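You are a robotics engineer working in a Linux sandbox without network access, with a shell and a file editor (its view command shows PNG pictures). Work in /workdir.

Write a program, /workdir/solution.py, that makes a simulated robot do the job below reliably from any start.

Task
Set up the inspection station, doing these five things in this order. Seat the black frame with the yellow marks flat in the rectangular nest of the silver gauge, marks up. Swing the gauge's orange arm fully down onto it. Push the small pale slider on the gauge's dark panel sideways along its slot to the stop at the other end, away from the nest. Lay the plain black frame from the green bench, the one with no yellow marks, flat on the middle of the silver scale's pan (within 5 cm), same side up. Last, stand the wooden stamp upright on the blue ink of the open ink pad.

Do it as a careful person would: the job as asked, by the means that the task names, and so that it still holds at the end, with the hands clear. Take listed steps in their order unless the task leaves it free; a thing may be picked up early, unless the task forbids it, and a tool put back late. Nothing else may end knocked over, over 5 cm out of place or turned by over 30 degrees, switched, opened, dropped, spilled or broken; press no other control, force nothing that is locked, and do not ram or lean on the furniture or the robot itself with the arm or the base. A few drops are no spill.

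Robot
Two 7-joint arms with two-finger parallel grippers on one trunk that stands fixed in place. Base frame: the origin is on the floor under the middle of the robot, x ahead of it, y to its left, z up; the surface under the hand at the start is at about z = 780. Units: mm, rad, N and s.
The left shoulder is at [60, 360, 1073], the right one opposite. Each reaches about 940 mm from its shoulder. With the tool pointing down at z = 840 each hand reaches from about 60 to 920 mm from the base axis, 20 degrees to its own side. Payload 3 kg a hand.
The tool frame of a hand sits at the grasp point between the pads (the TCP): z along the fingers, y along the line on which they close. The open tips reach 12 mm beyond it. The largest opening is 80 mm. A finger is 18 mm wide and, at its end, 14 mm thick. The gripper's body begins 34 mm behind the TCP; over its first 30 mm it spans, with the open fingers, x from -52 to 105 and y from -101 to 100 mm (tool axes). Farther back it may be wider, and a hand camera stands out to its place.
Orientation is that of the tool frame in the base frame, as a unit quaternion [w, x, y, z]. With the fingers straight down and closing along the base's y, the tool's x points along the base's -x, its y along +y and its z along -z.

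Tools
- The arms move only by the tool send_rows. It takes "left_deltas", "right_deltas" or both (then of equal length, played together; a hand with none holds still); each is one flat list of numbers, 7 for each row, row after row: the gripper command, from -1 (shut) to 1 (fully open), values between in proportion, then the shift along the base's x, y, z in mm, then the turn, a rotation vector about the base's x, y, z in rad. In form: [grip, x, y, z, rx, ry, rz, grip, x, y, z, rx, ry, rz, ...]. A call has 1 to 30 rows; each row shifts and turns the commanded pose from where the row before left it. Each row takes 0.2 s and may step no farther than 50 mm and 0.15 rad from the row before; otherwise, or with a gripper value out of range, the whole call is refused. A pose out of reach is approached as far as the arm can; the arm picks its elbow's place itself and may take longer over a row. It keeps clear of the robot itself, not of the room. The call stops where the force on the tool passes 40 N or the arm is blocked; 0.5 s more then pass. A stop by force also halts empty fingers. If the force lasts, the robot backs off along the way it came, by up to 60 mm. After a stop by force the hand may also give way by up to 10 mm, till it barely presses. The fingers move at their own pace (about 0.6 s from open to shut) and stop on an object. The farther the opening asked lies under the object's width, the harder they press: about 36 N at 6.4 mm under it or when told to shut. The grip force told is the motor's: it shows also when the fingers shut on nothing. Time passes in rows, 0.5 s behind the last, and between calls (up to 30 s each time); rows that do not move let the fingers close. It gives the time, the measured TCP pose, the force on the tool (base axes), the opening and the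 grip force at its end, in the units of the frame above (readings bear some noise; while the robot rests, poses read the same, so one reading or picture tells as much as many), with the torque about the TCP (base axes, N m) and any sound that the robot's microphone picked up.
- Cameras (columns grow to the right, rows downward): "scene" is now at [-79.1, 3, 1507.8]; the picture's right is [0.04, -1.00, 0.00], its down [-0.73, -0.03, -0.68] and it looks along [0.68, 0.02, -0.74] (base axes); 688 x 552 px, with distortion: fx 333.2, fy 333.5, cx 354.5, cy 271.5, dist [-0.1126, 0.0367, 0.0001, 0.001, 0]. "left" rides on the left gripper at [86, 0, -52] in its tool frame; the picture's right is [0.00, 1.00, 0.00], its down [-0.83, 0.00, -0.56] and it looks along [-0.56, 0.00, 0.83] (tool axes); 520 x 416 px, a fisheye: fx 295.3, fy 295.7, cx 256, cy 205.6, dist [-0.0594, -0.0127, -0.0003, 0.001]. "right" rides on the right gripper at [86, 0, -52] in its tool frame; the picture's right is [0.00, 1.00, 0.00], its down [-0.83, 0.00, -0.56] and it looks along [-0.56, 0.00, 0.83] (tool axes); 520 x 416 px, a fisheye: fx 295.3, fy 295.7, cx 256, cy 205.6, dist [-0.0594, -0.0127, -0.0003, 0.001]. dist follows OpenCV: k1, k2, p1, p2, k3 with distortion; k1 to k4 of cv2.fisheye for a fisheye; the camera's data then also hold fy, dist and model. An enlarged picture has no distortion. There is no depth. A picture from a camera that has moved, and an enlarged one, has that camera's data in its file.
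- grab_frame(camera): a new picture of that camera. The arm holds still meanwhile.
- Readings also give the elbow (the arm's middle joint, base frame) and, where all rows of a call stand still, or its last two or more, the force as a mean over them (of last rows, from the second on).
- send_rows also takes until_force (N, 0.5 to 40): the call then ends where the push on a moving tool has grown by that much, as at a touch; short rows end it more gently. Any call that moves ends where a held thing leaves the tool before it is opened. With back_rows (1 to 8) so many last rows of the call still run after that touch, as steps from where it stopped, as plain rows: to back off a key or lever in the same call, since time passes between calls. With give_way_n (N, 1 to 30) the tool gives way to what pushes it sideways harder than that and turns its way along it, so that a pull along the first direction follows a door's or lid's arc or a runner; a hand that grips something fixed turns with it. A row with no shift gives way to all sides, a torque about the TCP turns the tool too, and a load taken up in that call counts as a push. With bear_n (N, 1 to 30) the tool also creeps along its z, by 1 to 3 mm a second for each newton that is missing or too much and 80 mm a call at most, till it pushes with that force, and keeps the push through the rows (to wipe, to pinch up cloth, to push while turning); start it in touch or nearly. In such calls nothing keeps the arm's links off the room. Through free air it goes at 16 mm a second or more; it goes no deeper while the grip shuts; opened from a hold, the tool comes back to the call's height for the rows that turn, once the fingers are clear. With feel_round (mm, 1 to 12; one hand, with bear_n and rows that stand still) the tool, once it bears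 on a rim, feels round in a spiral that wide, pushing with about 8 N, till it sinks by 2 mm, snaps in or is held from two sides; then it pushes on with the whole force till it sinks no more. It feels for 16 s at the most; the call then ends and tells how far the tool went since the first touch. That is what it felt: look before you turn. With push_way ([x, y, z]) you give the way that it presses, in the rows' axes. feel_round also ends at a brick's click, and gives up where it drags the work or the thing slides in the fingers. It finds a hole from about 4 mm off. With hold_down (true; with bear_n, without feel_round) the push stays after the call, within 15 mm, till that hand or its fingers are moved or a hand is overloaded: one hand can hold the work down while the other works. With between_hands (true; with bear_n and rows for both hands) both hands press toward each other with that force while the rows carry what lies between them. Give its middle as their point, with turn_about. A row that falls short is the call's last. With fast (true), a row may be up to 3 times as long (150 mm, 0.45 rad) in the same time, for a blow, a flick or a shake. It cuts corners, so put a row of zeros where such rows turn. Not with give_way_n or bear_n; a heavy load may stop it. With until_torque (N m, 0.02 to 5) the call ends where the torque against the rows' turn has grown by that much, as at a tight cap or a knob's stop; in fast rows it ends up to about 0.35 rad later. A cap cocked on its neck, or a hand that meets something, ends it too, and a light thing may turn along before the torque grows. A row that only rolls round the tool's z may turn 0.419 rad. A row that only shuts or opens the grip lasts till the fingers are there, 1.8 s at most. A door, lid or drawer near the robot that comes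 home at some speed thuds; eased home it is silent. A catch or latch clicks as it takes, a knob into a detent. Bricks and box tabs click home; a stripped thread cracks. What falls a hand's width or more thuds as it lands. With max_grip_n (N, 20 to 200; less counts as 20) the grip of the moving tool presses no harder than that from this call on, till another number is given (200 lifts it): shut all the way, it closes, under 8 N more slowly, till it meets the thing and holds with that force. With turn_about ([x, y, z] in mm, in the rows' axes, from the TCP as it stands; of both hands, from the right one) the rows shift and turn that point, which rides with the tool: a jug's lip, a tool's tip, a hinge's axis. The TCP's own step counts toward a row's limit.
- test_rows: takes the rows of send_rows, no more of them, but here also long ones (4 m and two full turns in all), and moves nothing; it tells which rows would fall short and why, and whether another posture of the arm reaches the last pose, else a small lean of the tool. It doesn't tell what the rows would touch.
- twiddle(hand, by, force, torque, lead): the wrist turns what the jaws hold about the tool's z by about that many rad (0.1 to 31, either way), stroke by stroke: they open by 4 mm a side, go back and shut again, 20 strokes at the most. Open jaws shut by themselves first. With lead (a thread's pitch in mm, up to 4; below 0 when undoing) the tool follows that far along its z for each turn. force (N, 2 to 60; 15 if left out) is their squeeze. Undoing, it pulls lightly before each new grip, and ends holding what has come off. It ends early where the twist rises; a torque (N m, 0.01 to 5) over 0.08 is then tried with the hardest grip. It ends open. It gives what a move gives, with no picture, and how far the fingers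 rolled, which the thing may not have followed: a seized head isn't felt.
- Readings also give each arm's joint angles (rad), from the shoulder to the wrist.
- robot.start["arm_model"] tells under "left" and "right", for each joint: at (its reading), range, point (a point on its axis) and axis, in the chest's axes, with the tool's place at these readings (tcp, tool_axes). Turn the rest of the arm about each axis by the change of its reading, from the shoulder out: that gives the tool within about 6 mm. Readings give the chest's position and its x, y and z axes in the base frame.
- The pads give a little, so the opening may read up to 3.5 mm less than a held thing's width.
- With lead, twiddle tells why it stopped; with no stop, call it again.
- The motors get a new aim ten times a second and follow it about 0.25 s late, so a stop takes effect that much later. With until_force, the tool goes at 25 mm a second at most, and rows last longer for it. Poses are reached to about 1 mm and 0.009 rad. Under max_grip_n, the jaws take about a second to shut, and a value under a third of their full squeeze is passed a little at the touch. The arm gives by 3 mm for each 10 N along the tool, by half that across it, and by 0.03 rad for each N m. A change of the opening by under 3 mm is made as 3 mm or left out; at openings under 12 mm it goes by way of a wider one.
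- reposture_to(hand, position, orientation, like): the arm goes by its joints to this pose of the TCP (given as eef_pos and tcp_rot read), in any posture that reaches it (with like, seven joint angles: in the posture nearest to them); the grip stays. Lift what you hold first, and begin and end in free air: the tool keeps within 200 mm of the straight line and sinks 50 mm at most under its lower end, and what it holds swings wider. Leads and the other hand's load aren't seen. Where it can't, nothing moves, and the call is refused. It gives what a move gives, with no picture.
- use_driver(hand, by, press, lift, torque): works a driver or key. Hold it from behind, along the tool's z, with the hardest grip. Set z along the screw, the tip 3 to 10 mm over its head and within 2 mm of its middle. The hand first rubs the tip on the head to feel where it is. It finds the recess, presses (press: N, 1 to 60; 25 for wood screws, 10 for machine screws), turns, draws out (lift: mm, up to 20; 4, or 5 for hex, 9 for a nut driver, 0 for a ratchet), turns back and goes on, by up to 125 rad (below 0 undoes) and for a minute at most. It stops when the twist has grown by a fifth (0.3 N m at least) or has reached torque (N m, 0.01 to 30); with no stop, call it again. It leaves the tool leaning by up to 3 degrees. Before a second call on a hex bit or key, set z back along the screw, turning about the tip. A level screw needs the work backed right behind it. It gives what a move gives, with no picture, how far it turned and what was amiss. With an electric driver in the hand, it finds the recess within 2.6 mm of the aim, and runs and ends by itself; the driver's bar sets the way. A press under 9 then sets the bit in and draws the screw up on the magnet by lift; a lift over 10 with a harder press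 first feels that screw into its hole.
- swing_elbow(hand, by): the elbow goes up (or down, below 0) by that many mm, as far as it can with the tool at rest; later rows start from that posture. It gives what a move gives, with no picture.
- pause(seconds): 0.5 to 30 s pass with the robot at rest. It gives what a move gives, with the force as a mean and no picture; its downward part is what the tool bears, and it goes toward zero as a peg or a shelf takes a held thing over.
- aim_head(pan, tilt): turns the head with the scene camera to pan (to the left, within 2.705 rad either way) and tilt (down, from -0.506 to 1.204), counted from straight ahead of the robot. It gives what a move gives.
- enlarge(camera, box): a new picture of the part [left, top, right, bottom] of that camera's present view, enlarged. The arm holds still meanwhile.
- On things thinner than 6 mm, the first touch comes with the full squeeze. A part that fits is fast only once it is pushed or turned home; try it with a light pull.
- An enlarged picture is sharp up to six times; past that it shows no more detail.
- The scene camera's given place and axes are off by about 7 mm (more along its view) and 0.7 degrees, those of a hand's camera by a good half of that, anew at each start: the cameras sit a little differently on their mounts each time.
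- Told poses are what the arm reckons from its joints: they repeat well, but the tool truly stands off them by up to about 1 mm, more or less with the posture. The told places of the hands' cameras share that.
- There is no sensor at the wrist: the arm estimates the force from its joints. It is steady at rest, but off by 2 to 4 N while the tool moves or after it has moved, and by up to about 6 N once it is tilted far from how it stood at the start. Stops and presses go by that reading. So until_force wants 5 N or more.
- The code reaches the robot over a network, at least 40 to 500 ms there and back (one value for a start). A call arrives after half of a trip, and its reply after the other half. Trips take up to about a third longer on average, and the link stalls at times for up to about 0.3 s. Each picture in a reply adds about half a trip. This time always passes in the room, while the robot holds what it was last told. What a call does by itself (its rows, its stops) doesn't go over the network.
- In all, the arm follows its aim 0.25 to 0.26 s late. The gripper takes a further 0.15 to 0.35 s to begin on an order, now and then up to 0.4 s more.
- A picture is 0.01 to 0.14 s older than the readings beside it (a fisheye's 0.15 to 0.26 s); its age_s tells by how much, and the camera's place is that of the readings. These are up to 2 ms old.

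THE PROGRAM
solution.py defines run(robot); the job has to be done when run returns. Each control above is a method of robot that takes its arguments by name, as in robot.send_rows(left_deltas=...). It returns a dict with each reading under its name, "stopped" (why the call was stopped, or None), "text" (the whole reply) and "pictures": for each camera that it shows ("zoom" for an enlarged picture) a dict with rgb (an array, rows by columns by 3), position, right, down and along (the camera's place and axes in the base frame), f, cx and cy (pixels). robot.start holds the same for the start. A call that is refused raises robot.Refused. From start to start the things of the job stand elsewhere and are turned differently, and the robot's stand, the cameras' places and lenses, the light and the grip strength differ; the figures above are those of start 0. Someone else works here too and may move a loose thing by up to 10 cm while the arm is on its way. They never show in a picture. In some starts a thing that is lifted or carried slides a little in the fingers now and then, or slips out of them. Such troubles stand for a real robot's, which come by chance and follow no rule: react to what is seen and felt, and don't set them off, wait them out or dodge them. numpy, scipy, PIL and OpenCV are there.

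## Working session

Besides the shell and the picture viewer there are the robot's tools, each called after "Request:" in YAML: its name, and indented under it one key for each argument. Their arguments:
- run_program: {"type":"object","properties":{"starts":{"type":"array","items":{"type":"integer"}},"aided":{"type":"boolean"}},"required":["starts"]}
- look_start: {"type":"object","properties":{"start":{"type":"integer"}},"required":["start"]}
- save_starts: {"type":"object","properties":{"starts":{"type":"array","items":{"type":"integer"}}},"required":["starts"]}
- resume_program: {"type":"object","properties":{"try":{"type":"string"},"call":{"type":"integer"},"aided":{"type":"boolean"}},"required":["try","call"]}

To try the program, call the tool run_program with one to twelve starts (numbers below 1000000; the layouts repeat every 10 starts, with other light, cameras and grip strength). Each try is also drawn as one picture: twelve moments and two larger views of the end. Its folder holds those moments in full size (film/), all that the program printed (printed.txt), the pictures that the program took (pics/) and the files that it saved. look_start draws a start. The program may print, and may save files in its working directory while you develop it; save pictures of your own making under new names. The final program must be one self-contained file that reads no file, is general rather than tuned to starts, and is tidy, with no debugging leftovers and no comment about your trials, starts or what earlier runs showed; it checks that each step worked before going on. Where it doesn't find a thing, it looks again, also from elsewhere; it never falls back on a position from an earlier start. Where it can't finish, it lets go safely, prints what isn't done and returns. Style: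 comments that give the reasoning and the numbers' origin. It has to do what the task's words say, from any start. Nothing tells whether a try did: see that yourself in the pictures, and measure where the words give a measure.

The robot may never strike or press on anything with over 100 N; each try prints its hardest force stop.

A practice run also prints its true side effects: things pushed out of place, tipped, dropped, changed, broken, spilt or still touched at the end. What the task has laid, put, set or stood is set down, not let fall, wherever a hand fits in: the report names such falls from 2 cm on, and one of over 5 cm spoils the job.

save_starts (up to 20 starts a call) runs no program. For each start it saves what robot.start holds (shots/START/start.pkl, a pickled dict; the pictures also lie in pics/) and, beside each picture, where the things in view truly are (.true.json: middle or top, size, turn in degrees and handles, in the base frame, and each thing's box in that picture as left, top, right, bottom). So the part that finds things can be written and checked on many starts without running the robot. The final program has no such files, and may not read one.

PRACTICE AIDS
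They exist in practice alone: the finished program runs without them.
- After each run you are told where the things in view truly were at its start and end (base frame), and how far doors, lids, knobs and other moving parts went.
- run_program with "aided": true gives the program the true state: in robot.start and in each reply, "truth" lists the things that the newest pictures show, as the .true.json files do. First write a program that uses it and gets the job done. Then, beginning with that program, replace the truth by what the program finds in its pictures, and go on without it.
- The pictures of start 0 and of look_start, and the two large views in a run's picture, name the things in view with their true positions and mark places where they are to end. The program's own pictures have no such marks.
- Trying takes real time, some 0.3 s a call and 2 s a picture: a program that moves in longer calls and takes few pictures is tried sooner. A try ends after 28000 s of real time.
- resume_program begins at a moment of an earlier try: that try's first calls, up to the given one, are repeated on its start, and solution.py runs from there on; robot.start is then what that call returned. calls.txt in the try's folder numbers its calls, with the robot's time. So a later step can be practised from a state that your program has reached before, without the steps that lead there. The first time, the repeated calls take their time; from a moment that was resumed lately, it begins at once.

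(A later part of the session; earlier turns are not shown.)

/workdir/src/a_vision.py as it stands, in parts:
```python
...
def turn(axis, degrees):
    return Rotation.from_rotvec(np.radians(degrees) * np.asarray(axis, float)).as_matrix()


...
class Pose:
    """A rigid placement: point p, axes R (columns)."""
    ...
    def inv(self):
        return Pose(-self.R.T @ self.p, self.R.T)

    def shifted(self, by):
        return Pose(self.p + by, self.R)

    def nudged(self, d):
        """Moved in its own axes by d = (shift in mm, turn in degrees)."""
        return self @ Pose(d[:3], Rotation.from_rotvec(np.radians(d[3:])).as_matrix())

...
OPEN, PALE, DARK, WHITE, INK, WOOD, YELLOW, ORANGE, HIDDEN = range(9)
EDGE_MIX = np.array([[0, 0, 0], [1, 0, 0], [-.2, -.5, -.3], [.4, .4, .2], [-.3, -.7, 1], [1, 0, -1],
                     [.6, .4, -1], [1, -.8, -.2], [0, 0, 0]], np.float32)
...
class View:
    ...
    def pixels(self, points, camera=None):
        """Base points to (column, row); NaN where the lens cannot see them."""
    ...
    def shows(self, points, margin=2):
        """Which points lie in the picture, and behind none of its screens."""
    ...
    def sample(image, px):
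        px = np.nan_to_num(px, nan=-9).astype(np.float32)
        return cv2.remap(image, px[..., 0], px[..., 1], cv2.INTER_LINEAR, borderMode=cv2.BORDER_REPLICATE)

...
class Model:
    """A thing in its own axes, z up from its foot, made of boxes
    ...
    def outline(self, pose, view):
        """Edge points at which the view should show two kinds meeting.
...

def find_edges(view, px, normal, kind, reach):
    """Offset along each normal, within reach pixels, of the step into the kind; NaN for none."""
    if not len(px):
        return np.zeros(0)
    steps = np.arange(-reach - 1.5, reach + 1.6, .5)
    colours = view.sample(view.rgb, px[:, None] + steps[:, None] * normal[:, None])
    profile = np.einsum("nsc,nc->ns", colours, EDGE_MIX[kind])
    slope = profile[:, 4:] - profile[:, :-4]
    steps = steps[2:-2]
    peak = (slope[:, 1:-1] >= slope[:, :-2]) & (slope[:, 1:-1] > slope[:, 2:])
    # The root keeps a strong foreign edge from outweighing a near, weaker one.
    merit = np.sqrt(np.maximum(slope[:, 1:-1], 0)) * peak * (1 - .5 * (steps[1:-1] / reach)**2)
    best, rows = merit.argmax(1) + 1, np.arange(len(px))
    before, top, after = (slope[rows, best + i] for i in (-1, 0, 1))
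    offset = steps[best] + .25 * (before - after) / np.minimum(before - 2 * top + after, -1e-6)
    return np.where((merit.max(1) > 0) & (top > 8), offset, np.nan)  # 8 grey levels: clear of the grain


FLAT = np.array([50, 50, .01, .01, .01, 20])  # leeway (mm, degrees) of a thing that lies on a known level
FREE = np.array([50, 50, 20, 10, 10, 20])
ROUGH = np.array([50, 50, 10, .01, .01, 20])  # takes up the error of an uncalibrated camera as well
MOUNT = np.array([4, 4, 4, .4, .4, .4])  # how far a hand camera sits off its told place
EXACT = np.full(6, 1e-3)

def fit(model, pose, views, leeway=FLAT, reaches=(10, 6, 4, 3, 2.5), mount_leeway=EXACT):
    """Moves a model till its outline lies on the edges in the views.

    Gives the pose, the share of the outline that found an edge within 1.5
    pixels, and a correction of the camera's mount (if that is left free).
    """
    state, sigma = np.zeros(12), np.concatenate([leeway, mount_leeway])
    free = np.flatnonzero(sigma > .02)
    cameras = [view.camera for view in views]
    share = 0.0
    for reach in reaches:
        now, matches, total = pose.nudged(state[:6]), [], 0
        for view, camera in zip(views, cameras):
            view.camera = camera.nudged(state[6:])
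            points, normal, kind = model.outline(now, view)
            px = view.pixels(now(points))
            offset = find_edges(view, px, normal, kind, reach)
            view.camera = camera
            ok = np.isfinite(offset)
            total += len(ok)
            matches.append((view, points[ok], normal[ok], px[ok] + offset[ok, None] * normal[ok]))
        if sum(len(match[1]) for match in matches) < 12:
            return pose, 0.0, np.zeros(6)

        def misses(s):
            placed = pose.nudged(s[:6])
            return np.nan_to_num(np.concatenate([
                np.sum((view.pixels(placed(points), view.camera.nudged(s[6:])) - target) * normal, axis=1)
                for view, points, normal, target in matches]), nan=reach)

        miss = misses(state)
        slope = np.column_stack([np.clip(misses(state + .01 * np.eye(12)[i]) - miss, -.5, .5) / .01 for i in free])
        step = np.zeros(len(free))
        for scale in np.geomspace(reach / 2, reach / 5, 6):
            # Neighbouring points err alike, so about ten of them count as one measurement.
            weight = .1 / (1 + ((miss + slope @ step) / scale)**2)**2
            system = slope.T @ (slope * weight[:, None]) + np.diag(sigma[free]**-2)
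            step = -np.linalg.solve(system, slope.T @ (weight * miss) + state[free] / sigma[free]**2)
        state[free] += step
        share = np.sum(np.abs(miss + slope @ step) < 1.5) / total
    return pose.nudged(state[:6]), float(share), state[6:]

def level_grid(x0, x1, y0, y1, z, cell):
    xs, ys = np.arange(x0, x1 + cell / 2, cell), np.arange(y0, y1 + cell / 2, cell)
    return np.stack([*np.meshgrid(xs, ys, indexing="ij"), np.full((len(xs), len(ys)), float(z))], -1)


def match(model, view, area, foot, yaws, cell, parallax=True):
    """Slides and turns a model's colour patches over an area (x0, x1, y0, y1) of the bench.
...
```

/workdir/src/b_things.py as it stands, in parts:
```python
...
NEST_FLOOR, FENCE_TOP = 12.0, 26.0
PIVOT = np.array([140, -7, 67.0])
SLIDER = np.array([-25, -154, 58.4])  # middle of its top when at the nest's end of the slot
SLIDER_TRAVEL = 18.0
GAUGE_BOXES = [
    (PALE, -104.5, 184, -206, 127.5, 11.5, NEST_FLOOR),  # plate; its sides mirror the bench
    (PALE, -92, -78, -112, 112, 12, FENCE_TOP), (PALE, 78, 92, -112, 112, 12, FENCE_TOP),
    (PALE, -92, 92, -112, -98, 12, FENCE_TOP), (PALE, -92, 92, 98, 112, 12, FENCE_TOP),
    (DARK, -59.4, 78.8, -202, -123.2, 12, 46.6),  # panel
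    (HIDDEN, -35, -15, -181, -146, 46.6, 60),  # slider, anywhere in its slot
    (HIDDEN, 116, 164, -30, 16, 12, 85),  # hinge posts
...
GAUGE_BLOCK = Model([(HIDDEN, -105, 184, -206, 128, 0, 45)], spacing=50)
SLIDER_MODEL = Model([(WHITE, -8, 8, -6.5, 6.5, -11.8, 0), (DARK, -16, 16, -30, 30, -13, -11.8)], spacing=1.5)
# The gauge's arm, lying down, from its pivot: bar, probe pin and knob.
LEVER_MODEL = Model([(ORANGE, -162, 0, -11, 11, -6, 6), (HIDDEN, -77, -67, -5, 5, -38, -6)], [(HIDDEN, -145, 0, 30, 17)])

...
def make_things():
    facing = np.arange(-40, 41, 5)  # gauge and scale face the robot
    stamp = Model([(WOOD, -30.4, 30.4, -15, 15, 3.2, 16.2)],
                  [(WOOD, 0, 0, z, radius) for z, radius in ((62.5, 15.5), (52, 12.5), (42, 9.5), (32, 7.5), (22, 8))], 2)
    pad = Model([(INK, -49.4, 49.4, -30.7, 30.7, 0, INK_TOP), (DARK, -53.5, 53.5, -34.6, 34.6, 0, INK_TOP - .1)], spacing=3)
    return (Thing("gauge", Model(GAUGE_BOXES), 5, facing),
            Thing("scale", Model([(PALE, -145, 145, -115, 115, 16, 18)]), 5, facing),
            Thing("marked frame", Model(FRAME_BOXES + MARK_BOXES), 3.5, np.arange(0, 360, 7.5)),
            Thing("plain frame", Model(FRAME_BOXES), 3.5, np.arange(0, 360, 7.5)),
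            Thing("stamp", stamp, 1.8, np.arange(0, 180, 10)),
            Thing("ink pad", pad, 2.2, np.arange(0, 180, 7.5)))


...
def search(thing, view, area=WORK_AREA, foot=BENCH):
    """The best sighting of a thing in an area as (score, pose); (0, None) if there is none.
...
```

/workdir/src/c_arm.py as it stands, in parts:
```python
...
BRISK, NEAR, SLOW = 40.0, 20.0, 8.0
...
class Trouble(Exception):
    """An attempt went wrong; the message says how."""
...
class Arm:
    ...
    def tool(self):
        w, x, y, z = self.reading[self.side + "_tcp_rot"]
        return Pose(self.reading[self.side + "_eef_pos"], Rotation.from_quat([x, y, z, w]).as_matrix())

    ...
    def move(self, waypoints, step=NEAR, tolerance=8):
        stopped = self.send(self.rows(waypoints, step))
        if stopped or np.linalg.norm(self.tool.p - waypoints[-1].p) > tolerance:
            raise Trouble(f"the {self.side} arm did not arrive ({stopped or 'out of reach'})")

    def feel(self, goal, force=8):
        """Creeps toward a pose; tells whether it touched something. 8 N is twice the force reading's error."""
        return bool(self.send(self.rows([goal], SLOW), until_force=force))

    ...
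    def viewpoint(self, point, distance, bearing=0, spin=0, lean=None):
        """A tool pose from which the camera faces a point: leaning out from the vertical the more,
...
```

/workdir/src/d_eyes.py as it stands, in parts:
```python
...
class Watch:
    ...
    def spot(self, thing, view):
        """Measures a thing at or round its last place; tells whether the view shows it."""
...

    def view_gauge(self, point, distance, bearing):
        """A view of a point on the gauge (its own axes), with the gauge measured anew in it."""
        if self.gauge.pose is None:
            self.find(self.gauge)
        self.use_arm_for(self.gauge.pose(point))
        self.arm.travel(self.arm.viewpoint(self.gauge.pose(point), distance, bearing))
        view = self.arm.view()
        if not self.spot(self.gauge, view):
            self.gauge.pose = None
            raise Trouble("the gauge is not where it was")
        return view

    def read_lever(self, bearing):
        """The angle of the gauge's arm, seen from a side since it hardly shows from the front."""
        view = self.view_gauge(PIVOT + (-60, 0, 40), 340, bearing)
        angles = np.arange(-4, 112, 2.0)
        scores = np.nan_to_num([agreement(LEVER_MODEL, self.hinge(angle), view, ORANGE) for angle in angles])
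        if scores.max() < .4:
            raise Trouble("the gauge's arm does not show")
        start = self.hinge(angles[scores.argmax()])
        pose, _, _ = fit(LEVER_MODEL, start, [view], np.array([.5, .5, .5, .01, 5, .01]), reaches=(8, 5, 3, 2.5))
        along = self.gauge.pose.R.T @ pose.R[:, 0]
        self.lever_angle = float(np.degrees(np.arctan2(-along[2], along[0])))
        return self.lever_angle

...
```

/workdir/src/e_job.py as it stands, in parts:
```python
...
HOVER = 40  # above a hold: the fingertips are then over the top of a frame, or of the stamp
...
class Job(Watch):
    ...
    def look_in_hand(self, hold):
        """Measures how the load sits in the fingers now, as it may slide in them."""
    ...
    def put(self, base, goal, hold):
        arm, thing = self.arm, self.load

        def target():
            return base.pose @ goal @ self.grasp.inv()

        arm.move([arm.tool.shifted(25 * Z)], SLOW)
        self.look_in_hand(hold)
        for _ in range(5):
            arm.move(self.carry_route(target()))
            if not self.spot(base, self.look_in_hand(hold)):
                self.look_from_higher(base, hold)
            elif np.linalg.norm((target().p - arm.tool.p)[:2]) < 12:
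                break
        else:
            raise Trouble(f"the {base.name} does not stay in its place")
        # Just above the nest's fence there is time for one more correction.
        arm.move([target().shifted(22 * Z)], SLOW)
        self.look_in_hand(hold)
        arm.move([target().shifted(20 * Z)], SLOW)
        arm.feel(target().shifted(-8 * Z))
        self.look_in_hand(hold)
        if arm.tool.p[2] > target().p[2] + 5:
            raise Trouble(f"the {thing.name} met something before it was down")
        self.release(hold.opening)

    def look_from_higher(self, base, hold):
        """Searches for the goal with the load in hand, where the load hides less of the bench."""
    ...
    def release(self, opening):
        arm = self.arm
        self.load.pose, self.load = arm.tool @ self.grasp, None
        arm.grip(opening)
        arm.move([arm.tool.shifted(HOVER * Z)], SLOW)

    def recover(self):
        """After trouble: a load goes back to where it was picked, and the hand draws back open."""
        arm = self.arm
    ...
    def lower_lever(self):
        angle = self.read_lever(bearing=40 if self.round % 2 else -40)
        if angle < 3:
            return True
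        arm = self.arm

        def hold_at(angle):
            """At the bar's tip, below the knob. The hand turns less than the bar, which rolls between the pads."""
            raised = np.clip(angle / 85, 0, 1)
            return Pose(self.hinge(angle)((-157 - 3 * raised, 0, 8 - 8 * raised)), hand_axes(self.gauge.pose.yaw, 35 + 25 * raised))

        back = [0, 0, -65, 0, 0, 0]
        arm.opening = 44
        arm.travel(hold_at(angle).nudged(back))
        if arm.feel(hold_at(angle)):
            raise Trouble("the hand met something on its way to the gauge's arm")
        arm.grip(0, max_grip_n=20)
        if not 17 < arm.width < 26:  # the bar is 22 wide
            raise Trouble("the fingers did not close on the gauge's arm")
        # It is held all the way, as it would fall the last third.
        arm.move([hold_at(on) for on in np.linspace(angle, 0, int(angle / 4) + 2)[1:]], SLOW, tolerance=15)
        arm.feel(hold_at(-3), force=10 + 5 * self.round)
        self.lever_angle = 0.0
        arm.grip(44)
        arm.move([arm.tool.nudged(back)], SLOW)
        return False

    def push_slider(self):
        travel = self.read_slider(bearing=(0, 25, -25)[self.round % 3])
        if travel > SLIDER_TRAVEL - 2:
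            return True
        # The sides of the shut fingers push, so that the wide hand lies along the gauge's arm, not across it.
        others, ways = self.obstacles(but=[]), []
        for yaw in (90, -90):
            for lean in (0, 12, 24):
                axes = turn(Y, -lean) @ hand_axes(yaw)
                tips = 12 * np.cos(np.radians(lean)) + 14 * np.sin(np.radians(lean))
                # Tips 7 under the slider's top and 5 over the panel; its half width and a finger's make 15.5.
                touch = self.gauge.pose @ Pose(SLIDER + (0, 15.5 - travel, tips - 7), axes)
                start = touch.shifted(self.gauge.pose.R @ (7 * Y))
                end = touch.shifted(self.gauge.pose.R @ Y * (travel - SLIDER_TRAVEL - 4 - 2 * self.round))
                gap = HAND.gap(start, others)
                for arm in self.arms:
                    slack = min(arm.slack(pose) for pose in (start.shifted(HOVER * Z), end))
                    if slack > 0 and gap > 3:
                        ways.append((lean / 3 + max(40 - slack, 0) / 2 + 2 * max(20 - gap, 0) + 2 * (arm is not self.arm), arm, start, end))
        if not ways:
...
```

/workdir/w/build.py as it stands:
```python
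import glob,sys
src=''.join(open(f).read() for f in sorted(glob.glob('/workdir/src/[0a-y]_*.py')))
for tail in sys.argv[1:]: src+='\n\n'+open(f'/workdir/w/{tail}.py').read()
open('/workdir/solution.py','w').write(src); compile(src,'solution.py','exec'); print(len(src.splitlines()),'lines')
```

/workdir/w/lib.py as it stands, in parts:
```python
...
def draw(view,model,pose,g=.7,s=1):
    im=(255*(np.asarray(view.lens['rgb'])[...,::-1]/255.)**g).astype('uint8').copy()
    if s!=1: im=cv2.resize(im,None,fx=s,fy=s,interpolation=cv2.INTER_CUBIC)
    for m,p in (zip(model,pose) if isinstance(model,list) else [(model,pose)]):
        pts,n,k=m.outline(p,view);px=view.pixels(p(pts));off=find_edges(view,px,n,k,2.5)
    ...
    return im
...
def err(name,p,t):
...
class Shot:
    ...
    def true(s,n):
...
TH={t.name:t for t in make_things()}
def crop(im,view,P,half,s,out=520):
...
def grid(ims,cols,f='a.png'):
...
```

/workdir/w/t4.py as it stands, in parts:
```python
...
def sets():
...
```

```bash
cd /workdir; python3 - <<'E'
p='src/a_vision.py';s=open(p).read()
a=s.index('def find_edges');b=s.index('FLAT = ')
s=s[:a]+'''def find_edges(view, px, normal, kind, reach):
    """Offset along each normal, within reach pixels, of the step into the kind; NaN for none."""
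    if not len(px):
        return np.zeros(0)
    steps = np.arange(-reach - 2.5, reach + 2.6, .5)
    colours = view.sample(view.rgb, px[:, None] + steps[:, None] * normal[:, None])
    profile = np.einsum("nsc,nc->ns", colours, EDGE_MIX[kind])
    slope = profile[:, 6:-2] - profile[:, 2:-6]
    steps = steps[4:-4]
    peak = (slope[:, 1:-1] >= slope[:, :-2]) & (slope[:, 1:-1] > slope[:, 2:])
    # The root keeps a strong foreign edge from outweighing a near, weaker one.
    merit = np.sqrt(np.maximum(slope[:, 1:-1], 0)) * peak * (1 - .5 * (steps[1:-1] / reach)**2)
    best, rows = merit.argmax(1) + 1, np.arange(len(px))
    before, top, after = (slope[rows, best + i] for i in (-1, 0, 1))
    offset = steps[best] + .25 * (before - after) / np.minimum(before - 2 * top + after, -1e-6)
    # Blur lets the brighter side bleed into the darker, by most of a pixel at full contrast.
    behind, ahead = (colours[rows, best + i].mean(1) + 1 for i in (0, 8))
    offset += .9 * (ahead - behind) / (ahead + behind)
    return np.where((merit.max(1) > 0) & (top > 8), offset, np.nan)  # 8 grey levels: clear of the grain


'''+s[b:]
a=s.index('def fit(');b=s.index('def level_grid')
s=s[:a]+'''def fit(model, pose, views, leeway=FLAT, reaches=(10, 6, 4, 3, 2.5), mount_leeway=EXACT):
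    """Moves a model till its outline lies on the edges in the views.

    Gives the pose, the share of the outline that found an edge within 1.5
    pixels, and a correction of the camera's mount (if that is left free).
    """
    state, sigma = np.zeros(12), np.concatenate([leeway, mount_leeway])
    free = np.flatnonzero(sigma > .02)
    cameras = [view.camera for view in views]
    # Nearer than 280 mm a pixel is finer than the models, so more of them count as one.
    zoom = max(1, 280 / min(np.linalg.norm(camera.p - pose.p) for camera in cameras))
    share = 0.0
    for reach in reaches:
        now, matches, total = pose.nudged(state[:6]), [], 0
        for view, camera in zip(views, cameras):
            view.camera = camera.nudged(state[6:])
            points, normal, kind = model.outline(now, view)
            px = view.pixels(now(points))
            offset = find_edges(view, px, normal, kind, reach * zoom)
            view.camera = camera
            ok = np.isfinite(offset)
            total += len(ok)
            matches.append((view, points[ok], normal[ok], px[ok] + offset[ok, None] * normal[ok]))
        if sum(len(match[1]) for match in matches) < 12:
            return pose, 0.0, np.zeros(6)

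        def misses(s):
            placed = pose.nudged(s[:6])
            return np.nan_to_num(np.concatenate([
                np.sum((view.pixels(placed(points), view.camera.nudged(s[6:])) - target) * normal, axis=1) / zoom
                for view, points, normal, target in matches]), nan=reach)

'''+s[s.index('        miss = misses(state)'):]
open(p,'w').write(s)
E
cd w; cat > t5.py <<'E'
from t4 import *
from scipy.optimize import least_squares
def joint(make,par,S,fixed=(),psig=(1,1,.2),rounds=(5,3,2.5,2.5),mount=True):
    names=[k for k in par if k not in fixed];par=dict(par);p0=dict(par);st=np.zeros((len(S),9))
    sg=np.r_[psig,MOUNT if mount else EXACT]
    P=lambda T,x:T.nudged([x[0],x[1],0,0,0,x[2]])
    for reach in rounds:
        m=make(par);D=[]
        for k in names:
            for e in(1e-4,-1e-4):
                m2=make({**par,k:par[k]+e})
                if len(m2.points)==len(m.points):break
            D.append((m2.points-m.points)/e)
        D=np.array(D);idx={tuple(p):i for i,p in enumerate(m.points)};M=[]
        for j,(T,vs) in enumerate(S):
            for v in vs:
                c=v.camera;v.camera=c.nudged(st[j,3:]);now=P(T,st[j])
                pts,n,k=m.outline(now,v);px=v.pixels(now(pts));o=find_edges(v,px,n,k,reach);v.camera=c
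                ok=np.isfinite(o)&np.array([tuple(p) in idx for p in pts],bool)
                M.append((j,v,pts[ok],D[:,np.array([idx[tuple(p)] for p in pts[ok]],int)],n[ok],px[ok]+o[ok,None]*n[ok]))
        cur=np.array([par[k]-p0[k] for k in names]);N=st.size
        def res(x):
            s=x[:N].reshape(-1,9);d=x[N:]
            r=[.3*np.sum((v.pixels(P(S[j][0],s[j])(pts+np.einsum('k,knc->nc',d,Dv)),v.camera.nudged(s[j,3:]))-t)*n,1) for j,v,pts,Dv,n,t in M]
            return np.nan_to_num(np.concatenate(r+[.3*(s/sg).ravel(),.3*(d+cur)/4]))
        s=least_squares(res,np.r_[st.ravel(),np.zeros(len(names))],loss='soft_l1',f_scale=.15,max_nfev=5)
        st=s.x[:N].reshape(-1,9)
        for k,d in zip(names,s.x[N:]): par[k]+=d
    print({k:round(float(v),1) for k,v in par.items()});print(st[:,:3].T,'med',np.median(abs(s.fun))/.3)
    return par
def gauge(p):
    B=list(GAUGE_BOXES);B[0]=(PALE,p['x0'],p['x1'],p['y0'],p['y1'],11.5,12);B[5]=(DARK,p['a0'],p['a1'],p['b0'],p['b1'],12,p['h']);return Model(B)
if __name__=='__main__':
    S=[]
    for name,T,vs in sets():
        pose,share,m=fit(TH['gauge'].model,T['gauge'],vs[:3],reaches=(16,10,6,4,3,2.5,2.5),mount_leeway=MOUNT)
        for v in vs:v.camera=v.told.nudged(m)
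        o=[]
        for n in('marked frame','plain frame','scale','ink pad'):
            for v in vs:
                if v.shows(T[n](TH[n].model.points)).mean()>.9:
                    q,sh,_=fit(TH[n].model,T[n],[v],ROUGH);o.append(f'{n[:2]}{q.p[2]-780:+.1f}/{sh:.2f}')
        print(name,err('gauge',pose,T['gauge']),round(share,2),m,*o)
        S.append((T['gauge'],vs[:5]))
    par=joint(gauge,dict(x0=-104.5,x1=184,y0=-206,y1=127.5,a0=-59.4,a1=78.8,b0=-202,b1=-123.2,h=46.6),S)
    ims=[]
    for j,k in((0,4),(0,1),(1,4),(4,4),(4,2),(3,1)):
        T,vs=S[j];v=vs[k];q=fit(gauge(par),T,[v])[0];ims.append(crop(draw(v,gauge(par),q,s=3,g=.8),v,q((10,-150,30)),105,3,560))
    grid(ims,3)
E
python3 t5.py
```

```text
3l [ 0.4 -1.3  0.   0. ] 0.92 [-1.7  3.8  2.8 -0.6  0.3  0.2] in+0.7/0.93
3r [-0.3 -0.1  0.  -0.1] 0.93 [ 3.6 -0.8 -3.4  0.4 -0.  -0. ] ma+0.8/0.99 pl-1.1/0.99 sc-3.1/0.96 in+0.3/0.84
7l [-0.1 -0.   0.   0.1] 0.92 [-7.1  1.8 -9.9 -0.1  0.1  0.2] ma-0.6/0.92 in+0.1/0.98
7r [-1.6 -1.4  0.   0.1] 0.93 [ 3.   0.8 -8.2 -0.2 -0.2 -0. ] ma+0.6/0.99 pl-0.3/0.88 sc-3.4/0.97 in+1.1/0.99
8l [-0.7 -2.4  0.   0.1] 0.9 [ 3.8 -1.  -5.3  0.2  0.6  0.2] ma+0.3/0.97 sc-2.0/0.97 in+2.6/0.96
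8r [ 1.2 -0.4  0.  -0.2] 0.96 [ 1.9 -0.5 -3.5  0.   0.2 -0.2] ma-1.3/0.94 ma-1.4/0.97 ma-1.4/0.95 pl+0.2/0.98 sc-3.5/0.96 sc-3.8/0.98
{'x0': -104.7, 'x1': 183.8, 'y0': -206.4, 'y1': 126.9, 'a0': -59.6, 'a1': 78.0, 'b0': -202.7, 'b1': -123.3, 'h': 47.7}
[[ 0.4 -0.3  0.1 -1.3 -0.4  1.2]
 [-0.6  0.   0.5 -1.1 -1.8 -0.2]
 [ 0.1  0.2  0.1  0.   0.  -0.1]] med 0.1653321296990816
```

View /workdir/w/a.png

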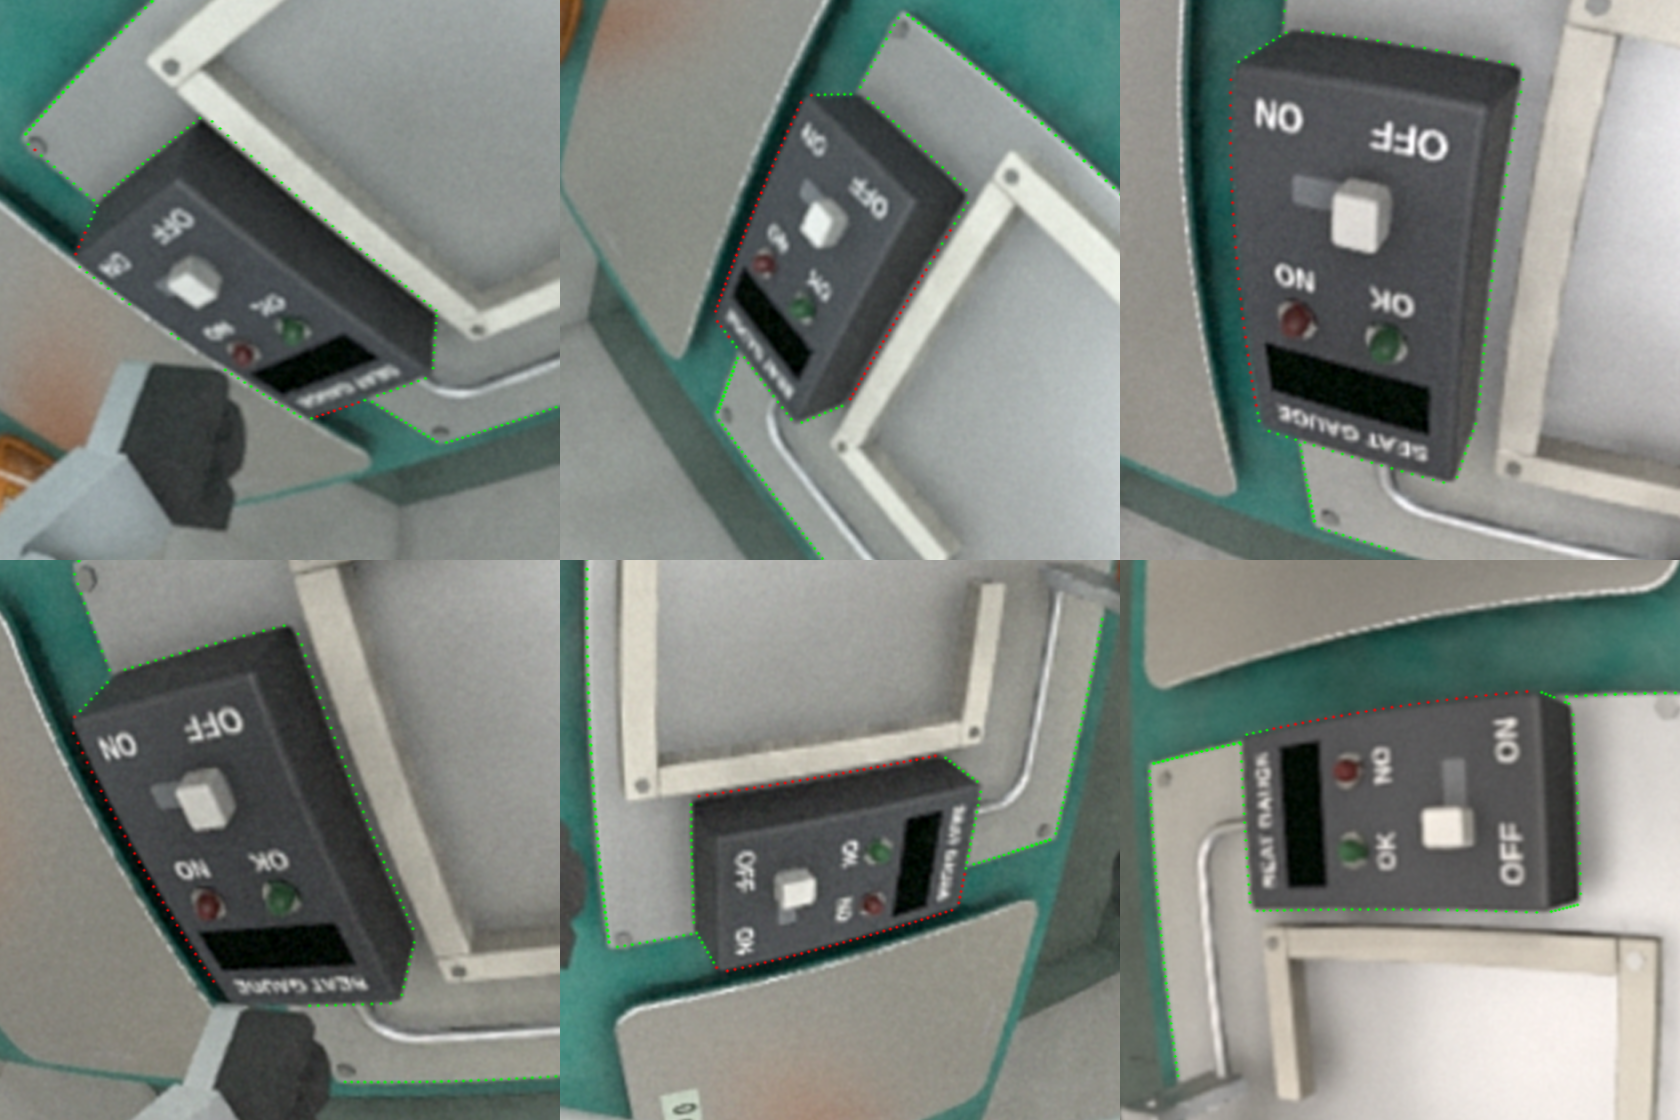

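```bash
cd /workdir; python3 - <<'E'
p='src/b_things.py';s=open(p).read()
s=s.replace("(PALE, -104.5, 184, -206, 127.5, 11.5, NEST_FLOOR)","(PALE, -104.7, 183.8, -206.9, 126.4, 11.5, NEST_FLOOR)")
s=s.replace("(DARK, -59.4, 78.8, -202, -123.2, 12, 46.6)","(DARK, -59.6, 78, -203.2, -123.8, 12, 47.8)")
s=s.replace("(HIDDEN, -35, -15, -181, -146, 46.6, 60)","(HIDDEN, -35, -15, -181, -146, 47.8, 60)")
open(p,'w').write(s)
E
cd w; cat > t6.py <<'E'
from t5 import *
G=TH['gauge'].model;SL=[];LV=[];SC=[]
for name,T,vs in sets():
    pose,share,m=fit(G,T['gauge'],vs[:3],reaches=(16,10,6,4,3,2.5,2.5),mount_leeway=MOUNT)
    for v in vs:v.camera=v.told.nudged(m)
    print(name,err('gauge',pose,T['gauge']),round(share,2),end='; ')
    SL.append((pose@Pose(SLIDER),vs[:5]));LV.append((pose@Pose(PIVOT,turn(Y,85)),vs[:5]));SC.append((pose@T['gauge'].inv()@T['scale'],vs))
for ns,sl in(((41,43),0),((56,),0),((59,61,64,66),0),((74,76,100),18)):
    vs=[]
    for n in ns:
        try:s=Shot('007_start0',n)
        except FileNotFoundError:continue
        if n in(59,61,64):s.view.camera=s.view.told.nudged(Shot('007_start0',66).mount)
        vs.append(s.view)
    g=fit(G,s.true('gauge'),vs)[0];SL.append((g@Pose(SLIDER-sl*Y),vs));LV.append((g@Pose(PIVOT,turn(Y,85 if ns[0]<50 else -.2)),vs))
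print()
def sl(p):return Model([(WHITE,p['x0'],p['x1'],p['y0'],p['y1'],p['t']-.2,p['t']),(PALE,p['x0'],p['x1'],p['y0'],p['y1'],-10.6,p['t']-.2),(DARK,-25,25,-30,30,-11,-10.6),(HIDDEN,-40,40,-45,45,-12,-11)],spacing=1.5)
ps=joint(sl,dict(x0=-8,x1=8,y0=-6,y1=6,t=0.),SL,psig=(.2,.2,.01),mount=False,rounds=(3,2.5,2.5))
def lv(p):return Model([(ORANGE,-p['r'],p['b'],p['y0'],p['y1'],p['z0'],p['z1']),(HIDDEN,-77,-67,-5,5,-38,-6),(HIDDEN,-12,24,-24,24,-20,18)],[(HIDDEN,-145,0,30,17)])
pl=joint(lv,dict(r=160,b=0,y0=-11,y1=11,z0=-5,z1=5),LV,fixed=('b',),psig=(.2,.2,.01),mount=False)
def sc(p):return Model([(PALE,p['x0'],p['x1'],p['y0'],p['y1'],p['z0'],18)])
joint(sc,dict(x0=-145,x1=145,y0=-115,y1=115,z0=16),SC,psig=(.5,.5,.1),mount=False)
ims=[]
for j,k in((1,4),(3,4),(8,-1),(9,0)):
    T,vs=SL[j];v=vs[k];ims.append(crop(draw(v,sl(ps),T,s=6,g=.8),v,T.p,30,6,420))
for j,k in((1,1),(4,2),(7,0),(8,0)):
    T,vs=LV[j];v=vs[k];ims.append(crop(draw(v,lv(pl),T,s=3,g=.8),v,T((-80,0,0)),85,3,420))
grid(ims,4)
E
python3 t6.py
```

```text
3l [ 0.7 -0.4  0.  -0.1] 0.94; 3r [-0.1  0.6  0.  -0. ] 0.93; 7l [0.2 0.9 0.  0.1] 0.93; 7r [-1.4 -0.6  0.   0.2] 0.93; 8l [-0.4 -1.5  0.   0.2] 0.9; 8r [ 1.3  0.2  0.  -0.2] 0.96; 
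{'x0': -7.6, 'x1': 7.1, 'y0': -6.8, 'y1': 5.9, 't': -0.8}
[[ 0.2 -0.   0.2  0.3  0.   0.1 -0.3 -0.6 -0.1 -0.1]
 [-0.5 -0.1 -0.8 -0.2  0.  -0.1  0.4  0.9  0.3  0.3]
 [ 0.  -0.   0.  -0.  -0.   0.   0.   0.  -0.  -0. ]] med 0.19913898815186284
{'r': 159.9, 'b': 0.0, 'y0': -10.8, 'y1': 10.5, 'z0': -5.0, 'z1': 5.0}
[[-0.  -0.  -0.1  0.   0.  -0.2 -0.  -0.   0.4  0.5]
 [ 0.  -0.1 -0.4  0.   0.6 -0.4 -0.2  0.7  0.1  0. ]
 [ 0.   0.   0.  -0.  -0.   0.   0.  -0.  -0.  -0. ]] med 0.21382771879522905
{'x0': -144.4, 'x1': 143.6, 'y0': -114.7, 'y1': 113.3, 'z0': 16.7}
[[ 0.  -0.1  0.3 -0.3  0.3 -0.1]
 [ 0.1 -0.1 -0.   0.2 -0.3  0. ]
 [ 0.   0.   0.1 -0.  -0.   0.1]] med 0.21478167507074983
```

View /workdir/w/a.png

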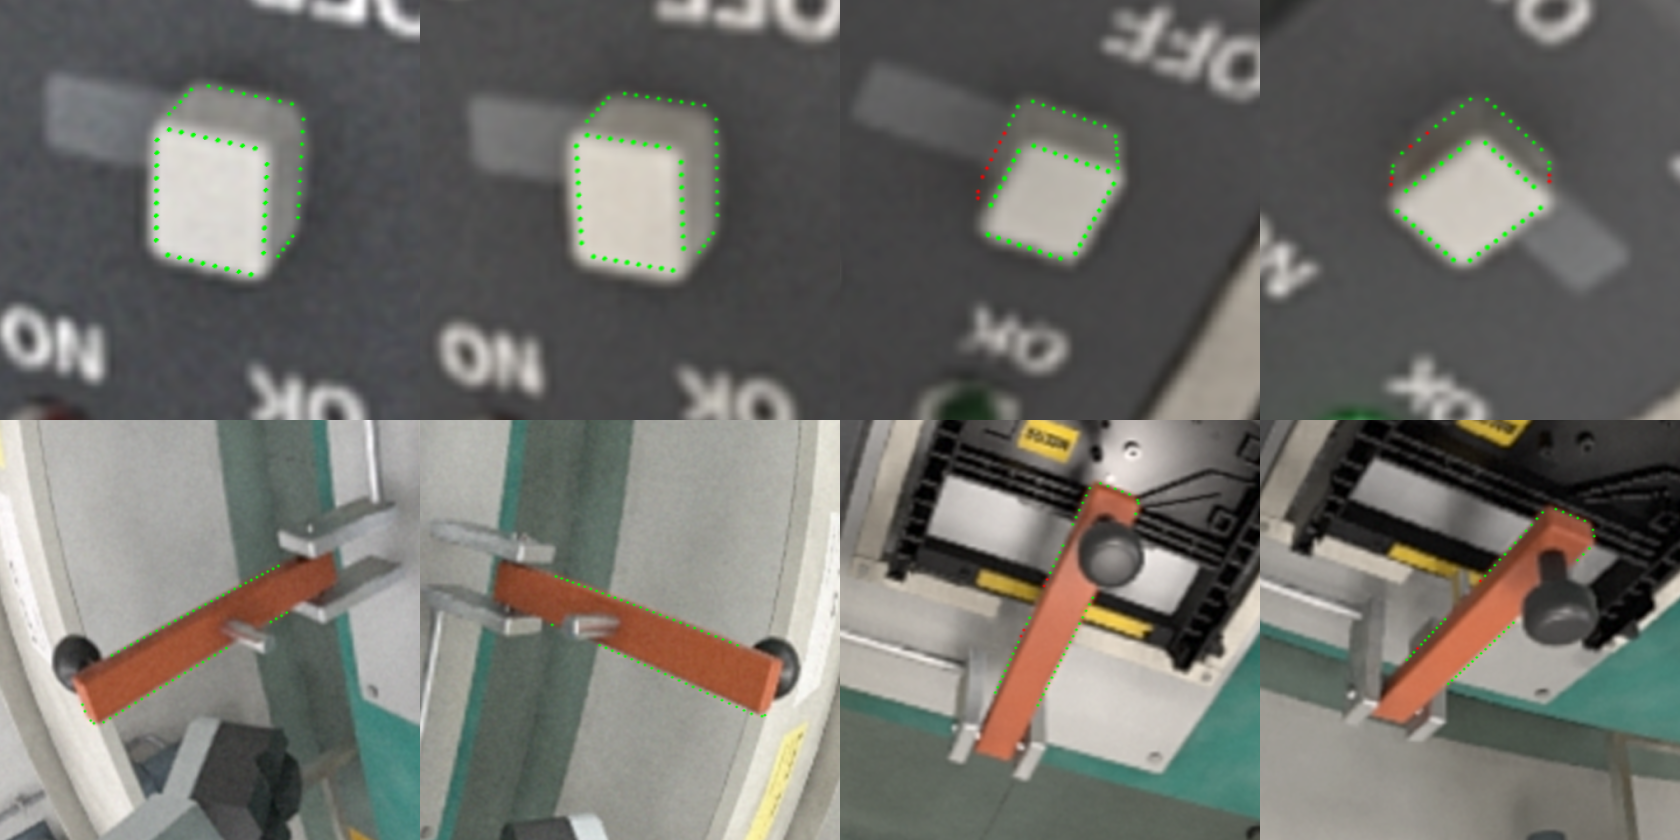

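```bash
cd /workdir; python3 - <<'E'
def sub(p,a,b):
    s=open(p).read();assert s.count(a)==1,(p,a,s.count(a));open(p,'w').write(s.replace(a,b))
p='src/b_things.py'
sub(p,"SLIDER = np.array([-25, -154, 58.4])","SLIDER = np.array([-25, -154.3, 57.7])")
sub(p,"SLIDER_MODEL = Model([(WHITE, -8, 8, -6.5, 6.5, -11.8, 0), (DARK, -16, 16, -30, 30, -13, -11.8)], spacing=1.5)",
"""# The slider from the middle of its top: the lit top, the dimmer sides and a patch of panel with no rim.
SLIDER_MODEL = Model([(WHITE, -7.4, 7.4, -6.4, 6.4, -.2, 0), (PALE, -7.4, 7.4, -6.4, 6.4, -9.9, -.2),
                      (DARK, -25, 25, -30, 30, -10.3, -9.9), (HIDDEN, -40, 40, -45, 45, -11.3, -10.3)], spacing=1.5)""")
sub(p,"""bar, probe pin and knob.
LEVER_MODEL = Model([(ORANGE, -162, 0, -11, 11, -6, 6), (HIDDEN, -77, -67, -5, 5, -38, -6)], [(HIDDEN, -145, 0, 30, 17)])""",
"""bar, probe pin, hinge and knob.
LEVER_MODEL = Model([(ORANGE, -160, 0, -10.7, 10.7, -5, 5), (HIDDEN, -77, -67, -5, 5, -38, -5), (HIDDEN, -12, 24, -24, 24, -20, 18)],
                    [(HIDDEN, -145, 0, 30, 17)])""")
sub(p,"(PALE, -145, 145, -115, 115, 16, 18)","(PALE, -144, 144, -114, 114, 16.7, 18)")
p='src/d_eyes.py'
sub(p,"def view_gauge(self, point, distance, bearing):","def view_gauge(self, point, distance, bearing, lean=None):")
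sub(p,"self.arm.viewpoint(self.gauge.pose(point), distance, bearing))","self.arm.viewpoint(self.gauge.pose(point), distance, bearing * self.arm.outward, lean=lean))")
sub(p,"PIVOT + (-60, 0, 40), 340, bearing)","PIVOT + (-60, 0, 40), 360, bearing, lean=46)")
p='src/e_job.py'
sub(p,"bearing=40 if self.round % 2 else -40","bearing=(-32, -32, 60)[self.round % 3]")
sub(p,"""            if not self.spot(base, self.look_in_hand(hold)):
                self.look_from_higher(base, hold)""","""            view = self.look_in_hand(hold)
            # The gauge is screwed down; the scale and the pad may have been moved meanwhile.
            if base is not self.gauge and not self.spot(base, view):
                self.look_from_higher(base, hold)""")
sub(p,"""        # Just above the nest's fence there is time for one more correction.
        arm.move([target().shifted(22 * Z)], SLOW)
        self.look_in_hand(hold)
        arm.move([target().shifted(20 * Z)], SLOW)
        arm.feel(target().shifted(-8 * Z))
        self.look_in_hand(hold)
        if arm.tool.p[2] > target().p[2] + 5:
            raise Trouble(f"the {thing.name} met something before it was down")
        self.release(hold.opening)
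""","""        # A frame that lands on the nest's fence is off by little more than its play: try round about.
        for x, y in ((0, 0), (0, 3), (0, -3), (3, 0), (-3, 0), (3, 3), (-3, -3), (3, -3), (-3, 3)):
            arm.move([arm.tool.shifted((target().p[2] + 22 - arm.tool.p[2]) * Z)], SLOW)
            self.look_in_hand(hold)
            arm.move([target().shifted((x, y, 20))], SLOW)
            arm.feel(target().shifted((x, y, -8)))
            self.look_in_hand(hold)
            if arm.tool.p[2] < target().p[2] + 5:
                return self.release(hold.opening)
        raise Trouble(f"the {thing.name} met something before it was down")
""")
sub(p,"# Tips 7 under the slider's top and 5 over the panel;","# Tips 6 under the slider's top and 4 over the panel;")
sub(p,"tips - 7","tips - 6")
sub(p,"travel > SLIDER_TRAVEL - 2:","travel > SLIDER_TRAVEL - 2.5:")
sub(p,"""SLOW, tolerance=15)
        return False

    def lay""","""SLOW, tolerance=15)
        arm.opening = 80
        return False

    def lay""")
sub(p,"""        arm.move([arm.tool.shifted(HOVER * Z)], SLOW)

    def recover""","""        arm.move([arm.tool.shifted(HOVER * Z)], SLOW)
        arm.opening = 80  # wide open, the fingers hide least from the camera

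    def recover""")
E
cat > w/sumlog.py <<'E'
import sys,glob,re,numpy as np
runs=sorted(glob.glob('/workdir/runs/%s_*'%(sys.argv[1] if len(sys.argv)>1 else sorted(glob.glob('/workdir/runs/*'))[-1].split('/')[-1][:3])))
for d in runs:
    print('==',d.split('/')[-1],open(d+'/printed.txt').read().strip().split('\n')[-1][:100])
    try:L=open(d+'/log.txt').read().split('\n')
    except FileNotFoundError:continue
    last=None;brief=[];prevd=None
    for l in L:
        k=l.split('] ',1)[-1].strip();show=False
        e=re.search(r'ERR\(([^)]*)\)',l);e=np.abs(np.array(e[1].split(),float)) if e else np.zeros(5)
        if k.startswith('measure'):
            sh=float(re.search(r' (\d\.\d\d) ',k)[1]);show=sh<.75 or e[:3].max()>3.5 or e[3:].max()>3
            if last==k[:22]:show=False
            last=k[:22]
        elif k.startswith('inhand'):
            sh=max(map(float,k.split()[1:3]));dd=np.array(re.search(r'd \(([^)]*)\)',k)[1].split(),float);show=sh<.7 or e[:3].max()>3.5 or e[3:].max()>3 or np.abs(dd).max()>4.5
        elif k.startswith('lever') or k.startswith('slider'):brief.append(re.sub(r"[(),']",'',k).strip())
        elif k.startswith('plan'):brief.append(' '.join(k.split(' from')[0].replace(' frame','').split()[1:5]))
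        elif k.startswith('calib'):brief.append('cal'+k.split('ERR')[-1].replace(' 0.0','')) if 'ERR' in k else 0
        elif k.startswith('END'):brief.append(l)
        elif k.startswith('rows'):show=('as much as was asked' not in k and ' None [' not in k) or ('heard' in k and 'click' not in k)
        elif k.startswith('flat'):show='False' in k
        if show or re.search('TROUBLE|FAILED|TEST|recover',k):print('  ',l[:210])
    print('   ',' | '.join(brief))
E
python3 w/build.py dbg
```

```text
1171 lines
```

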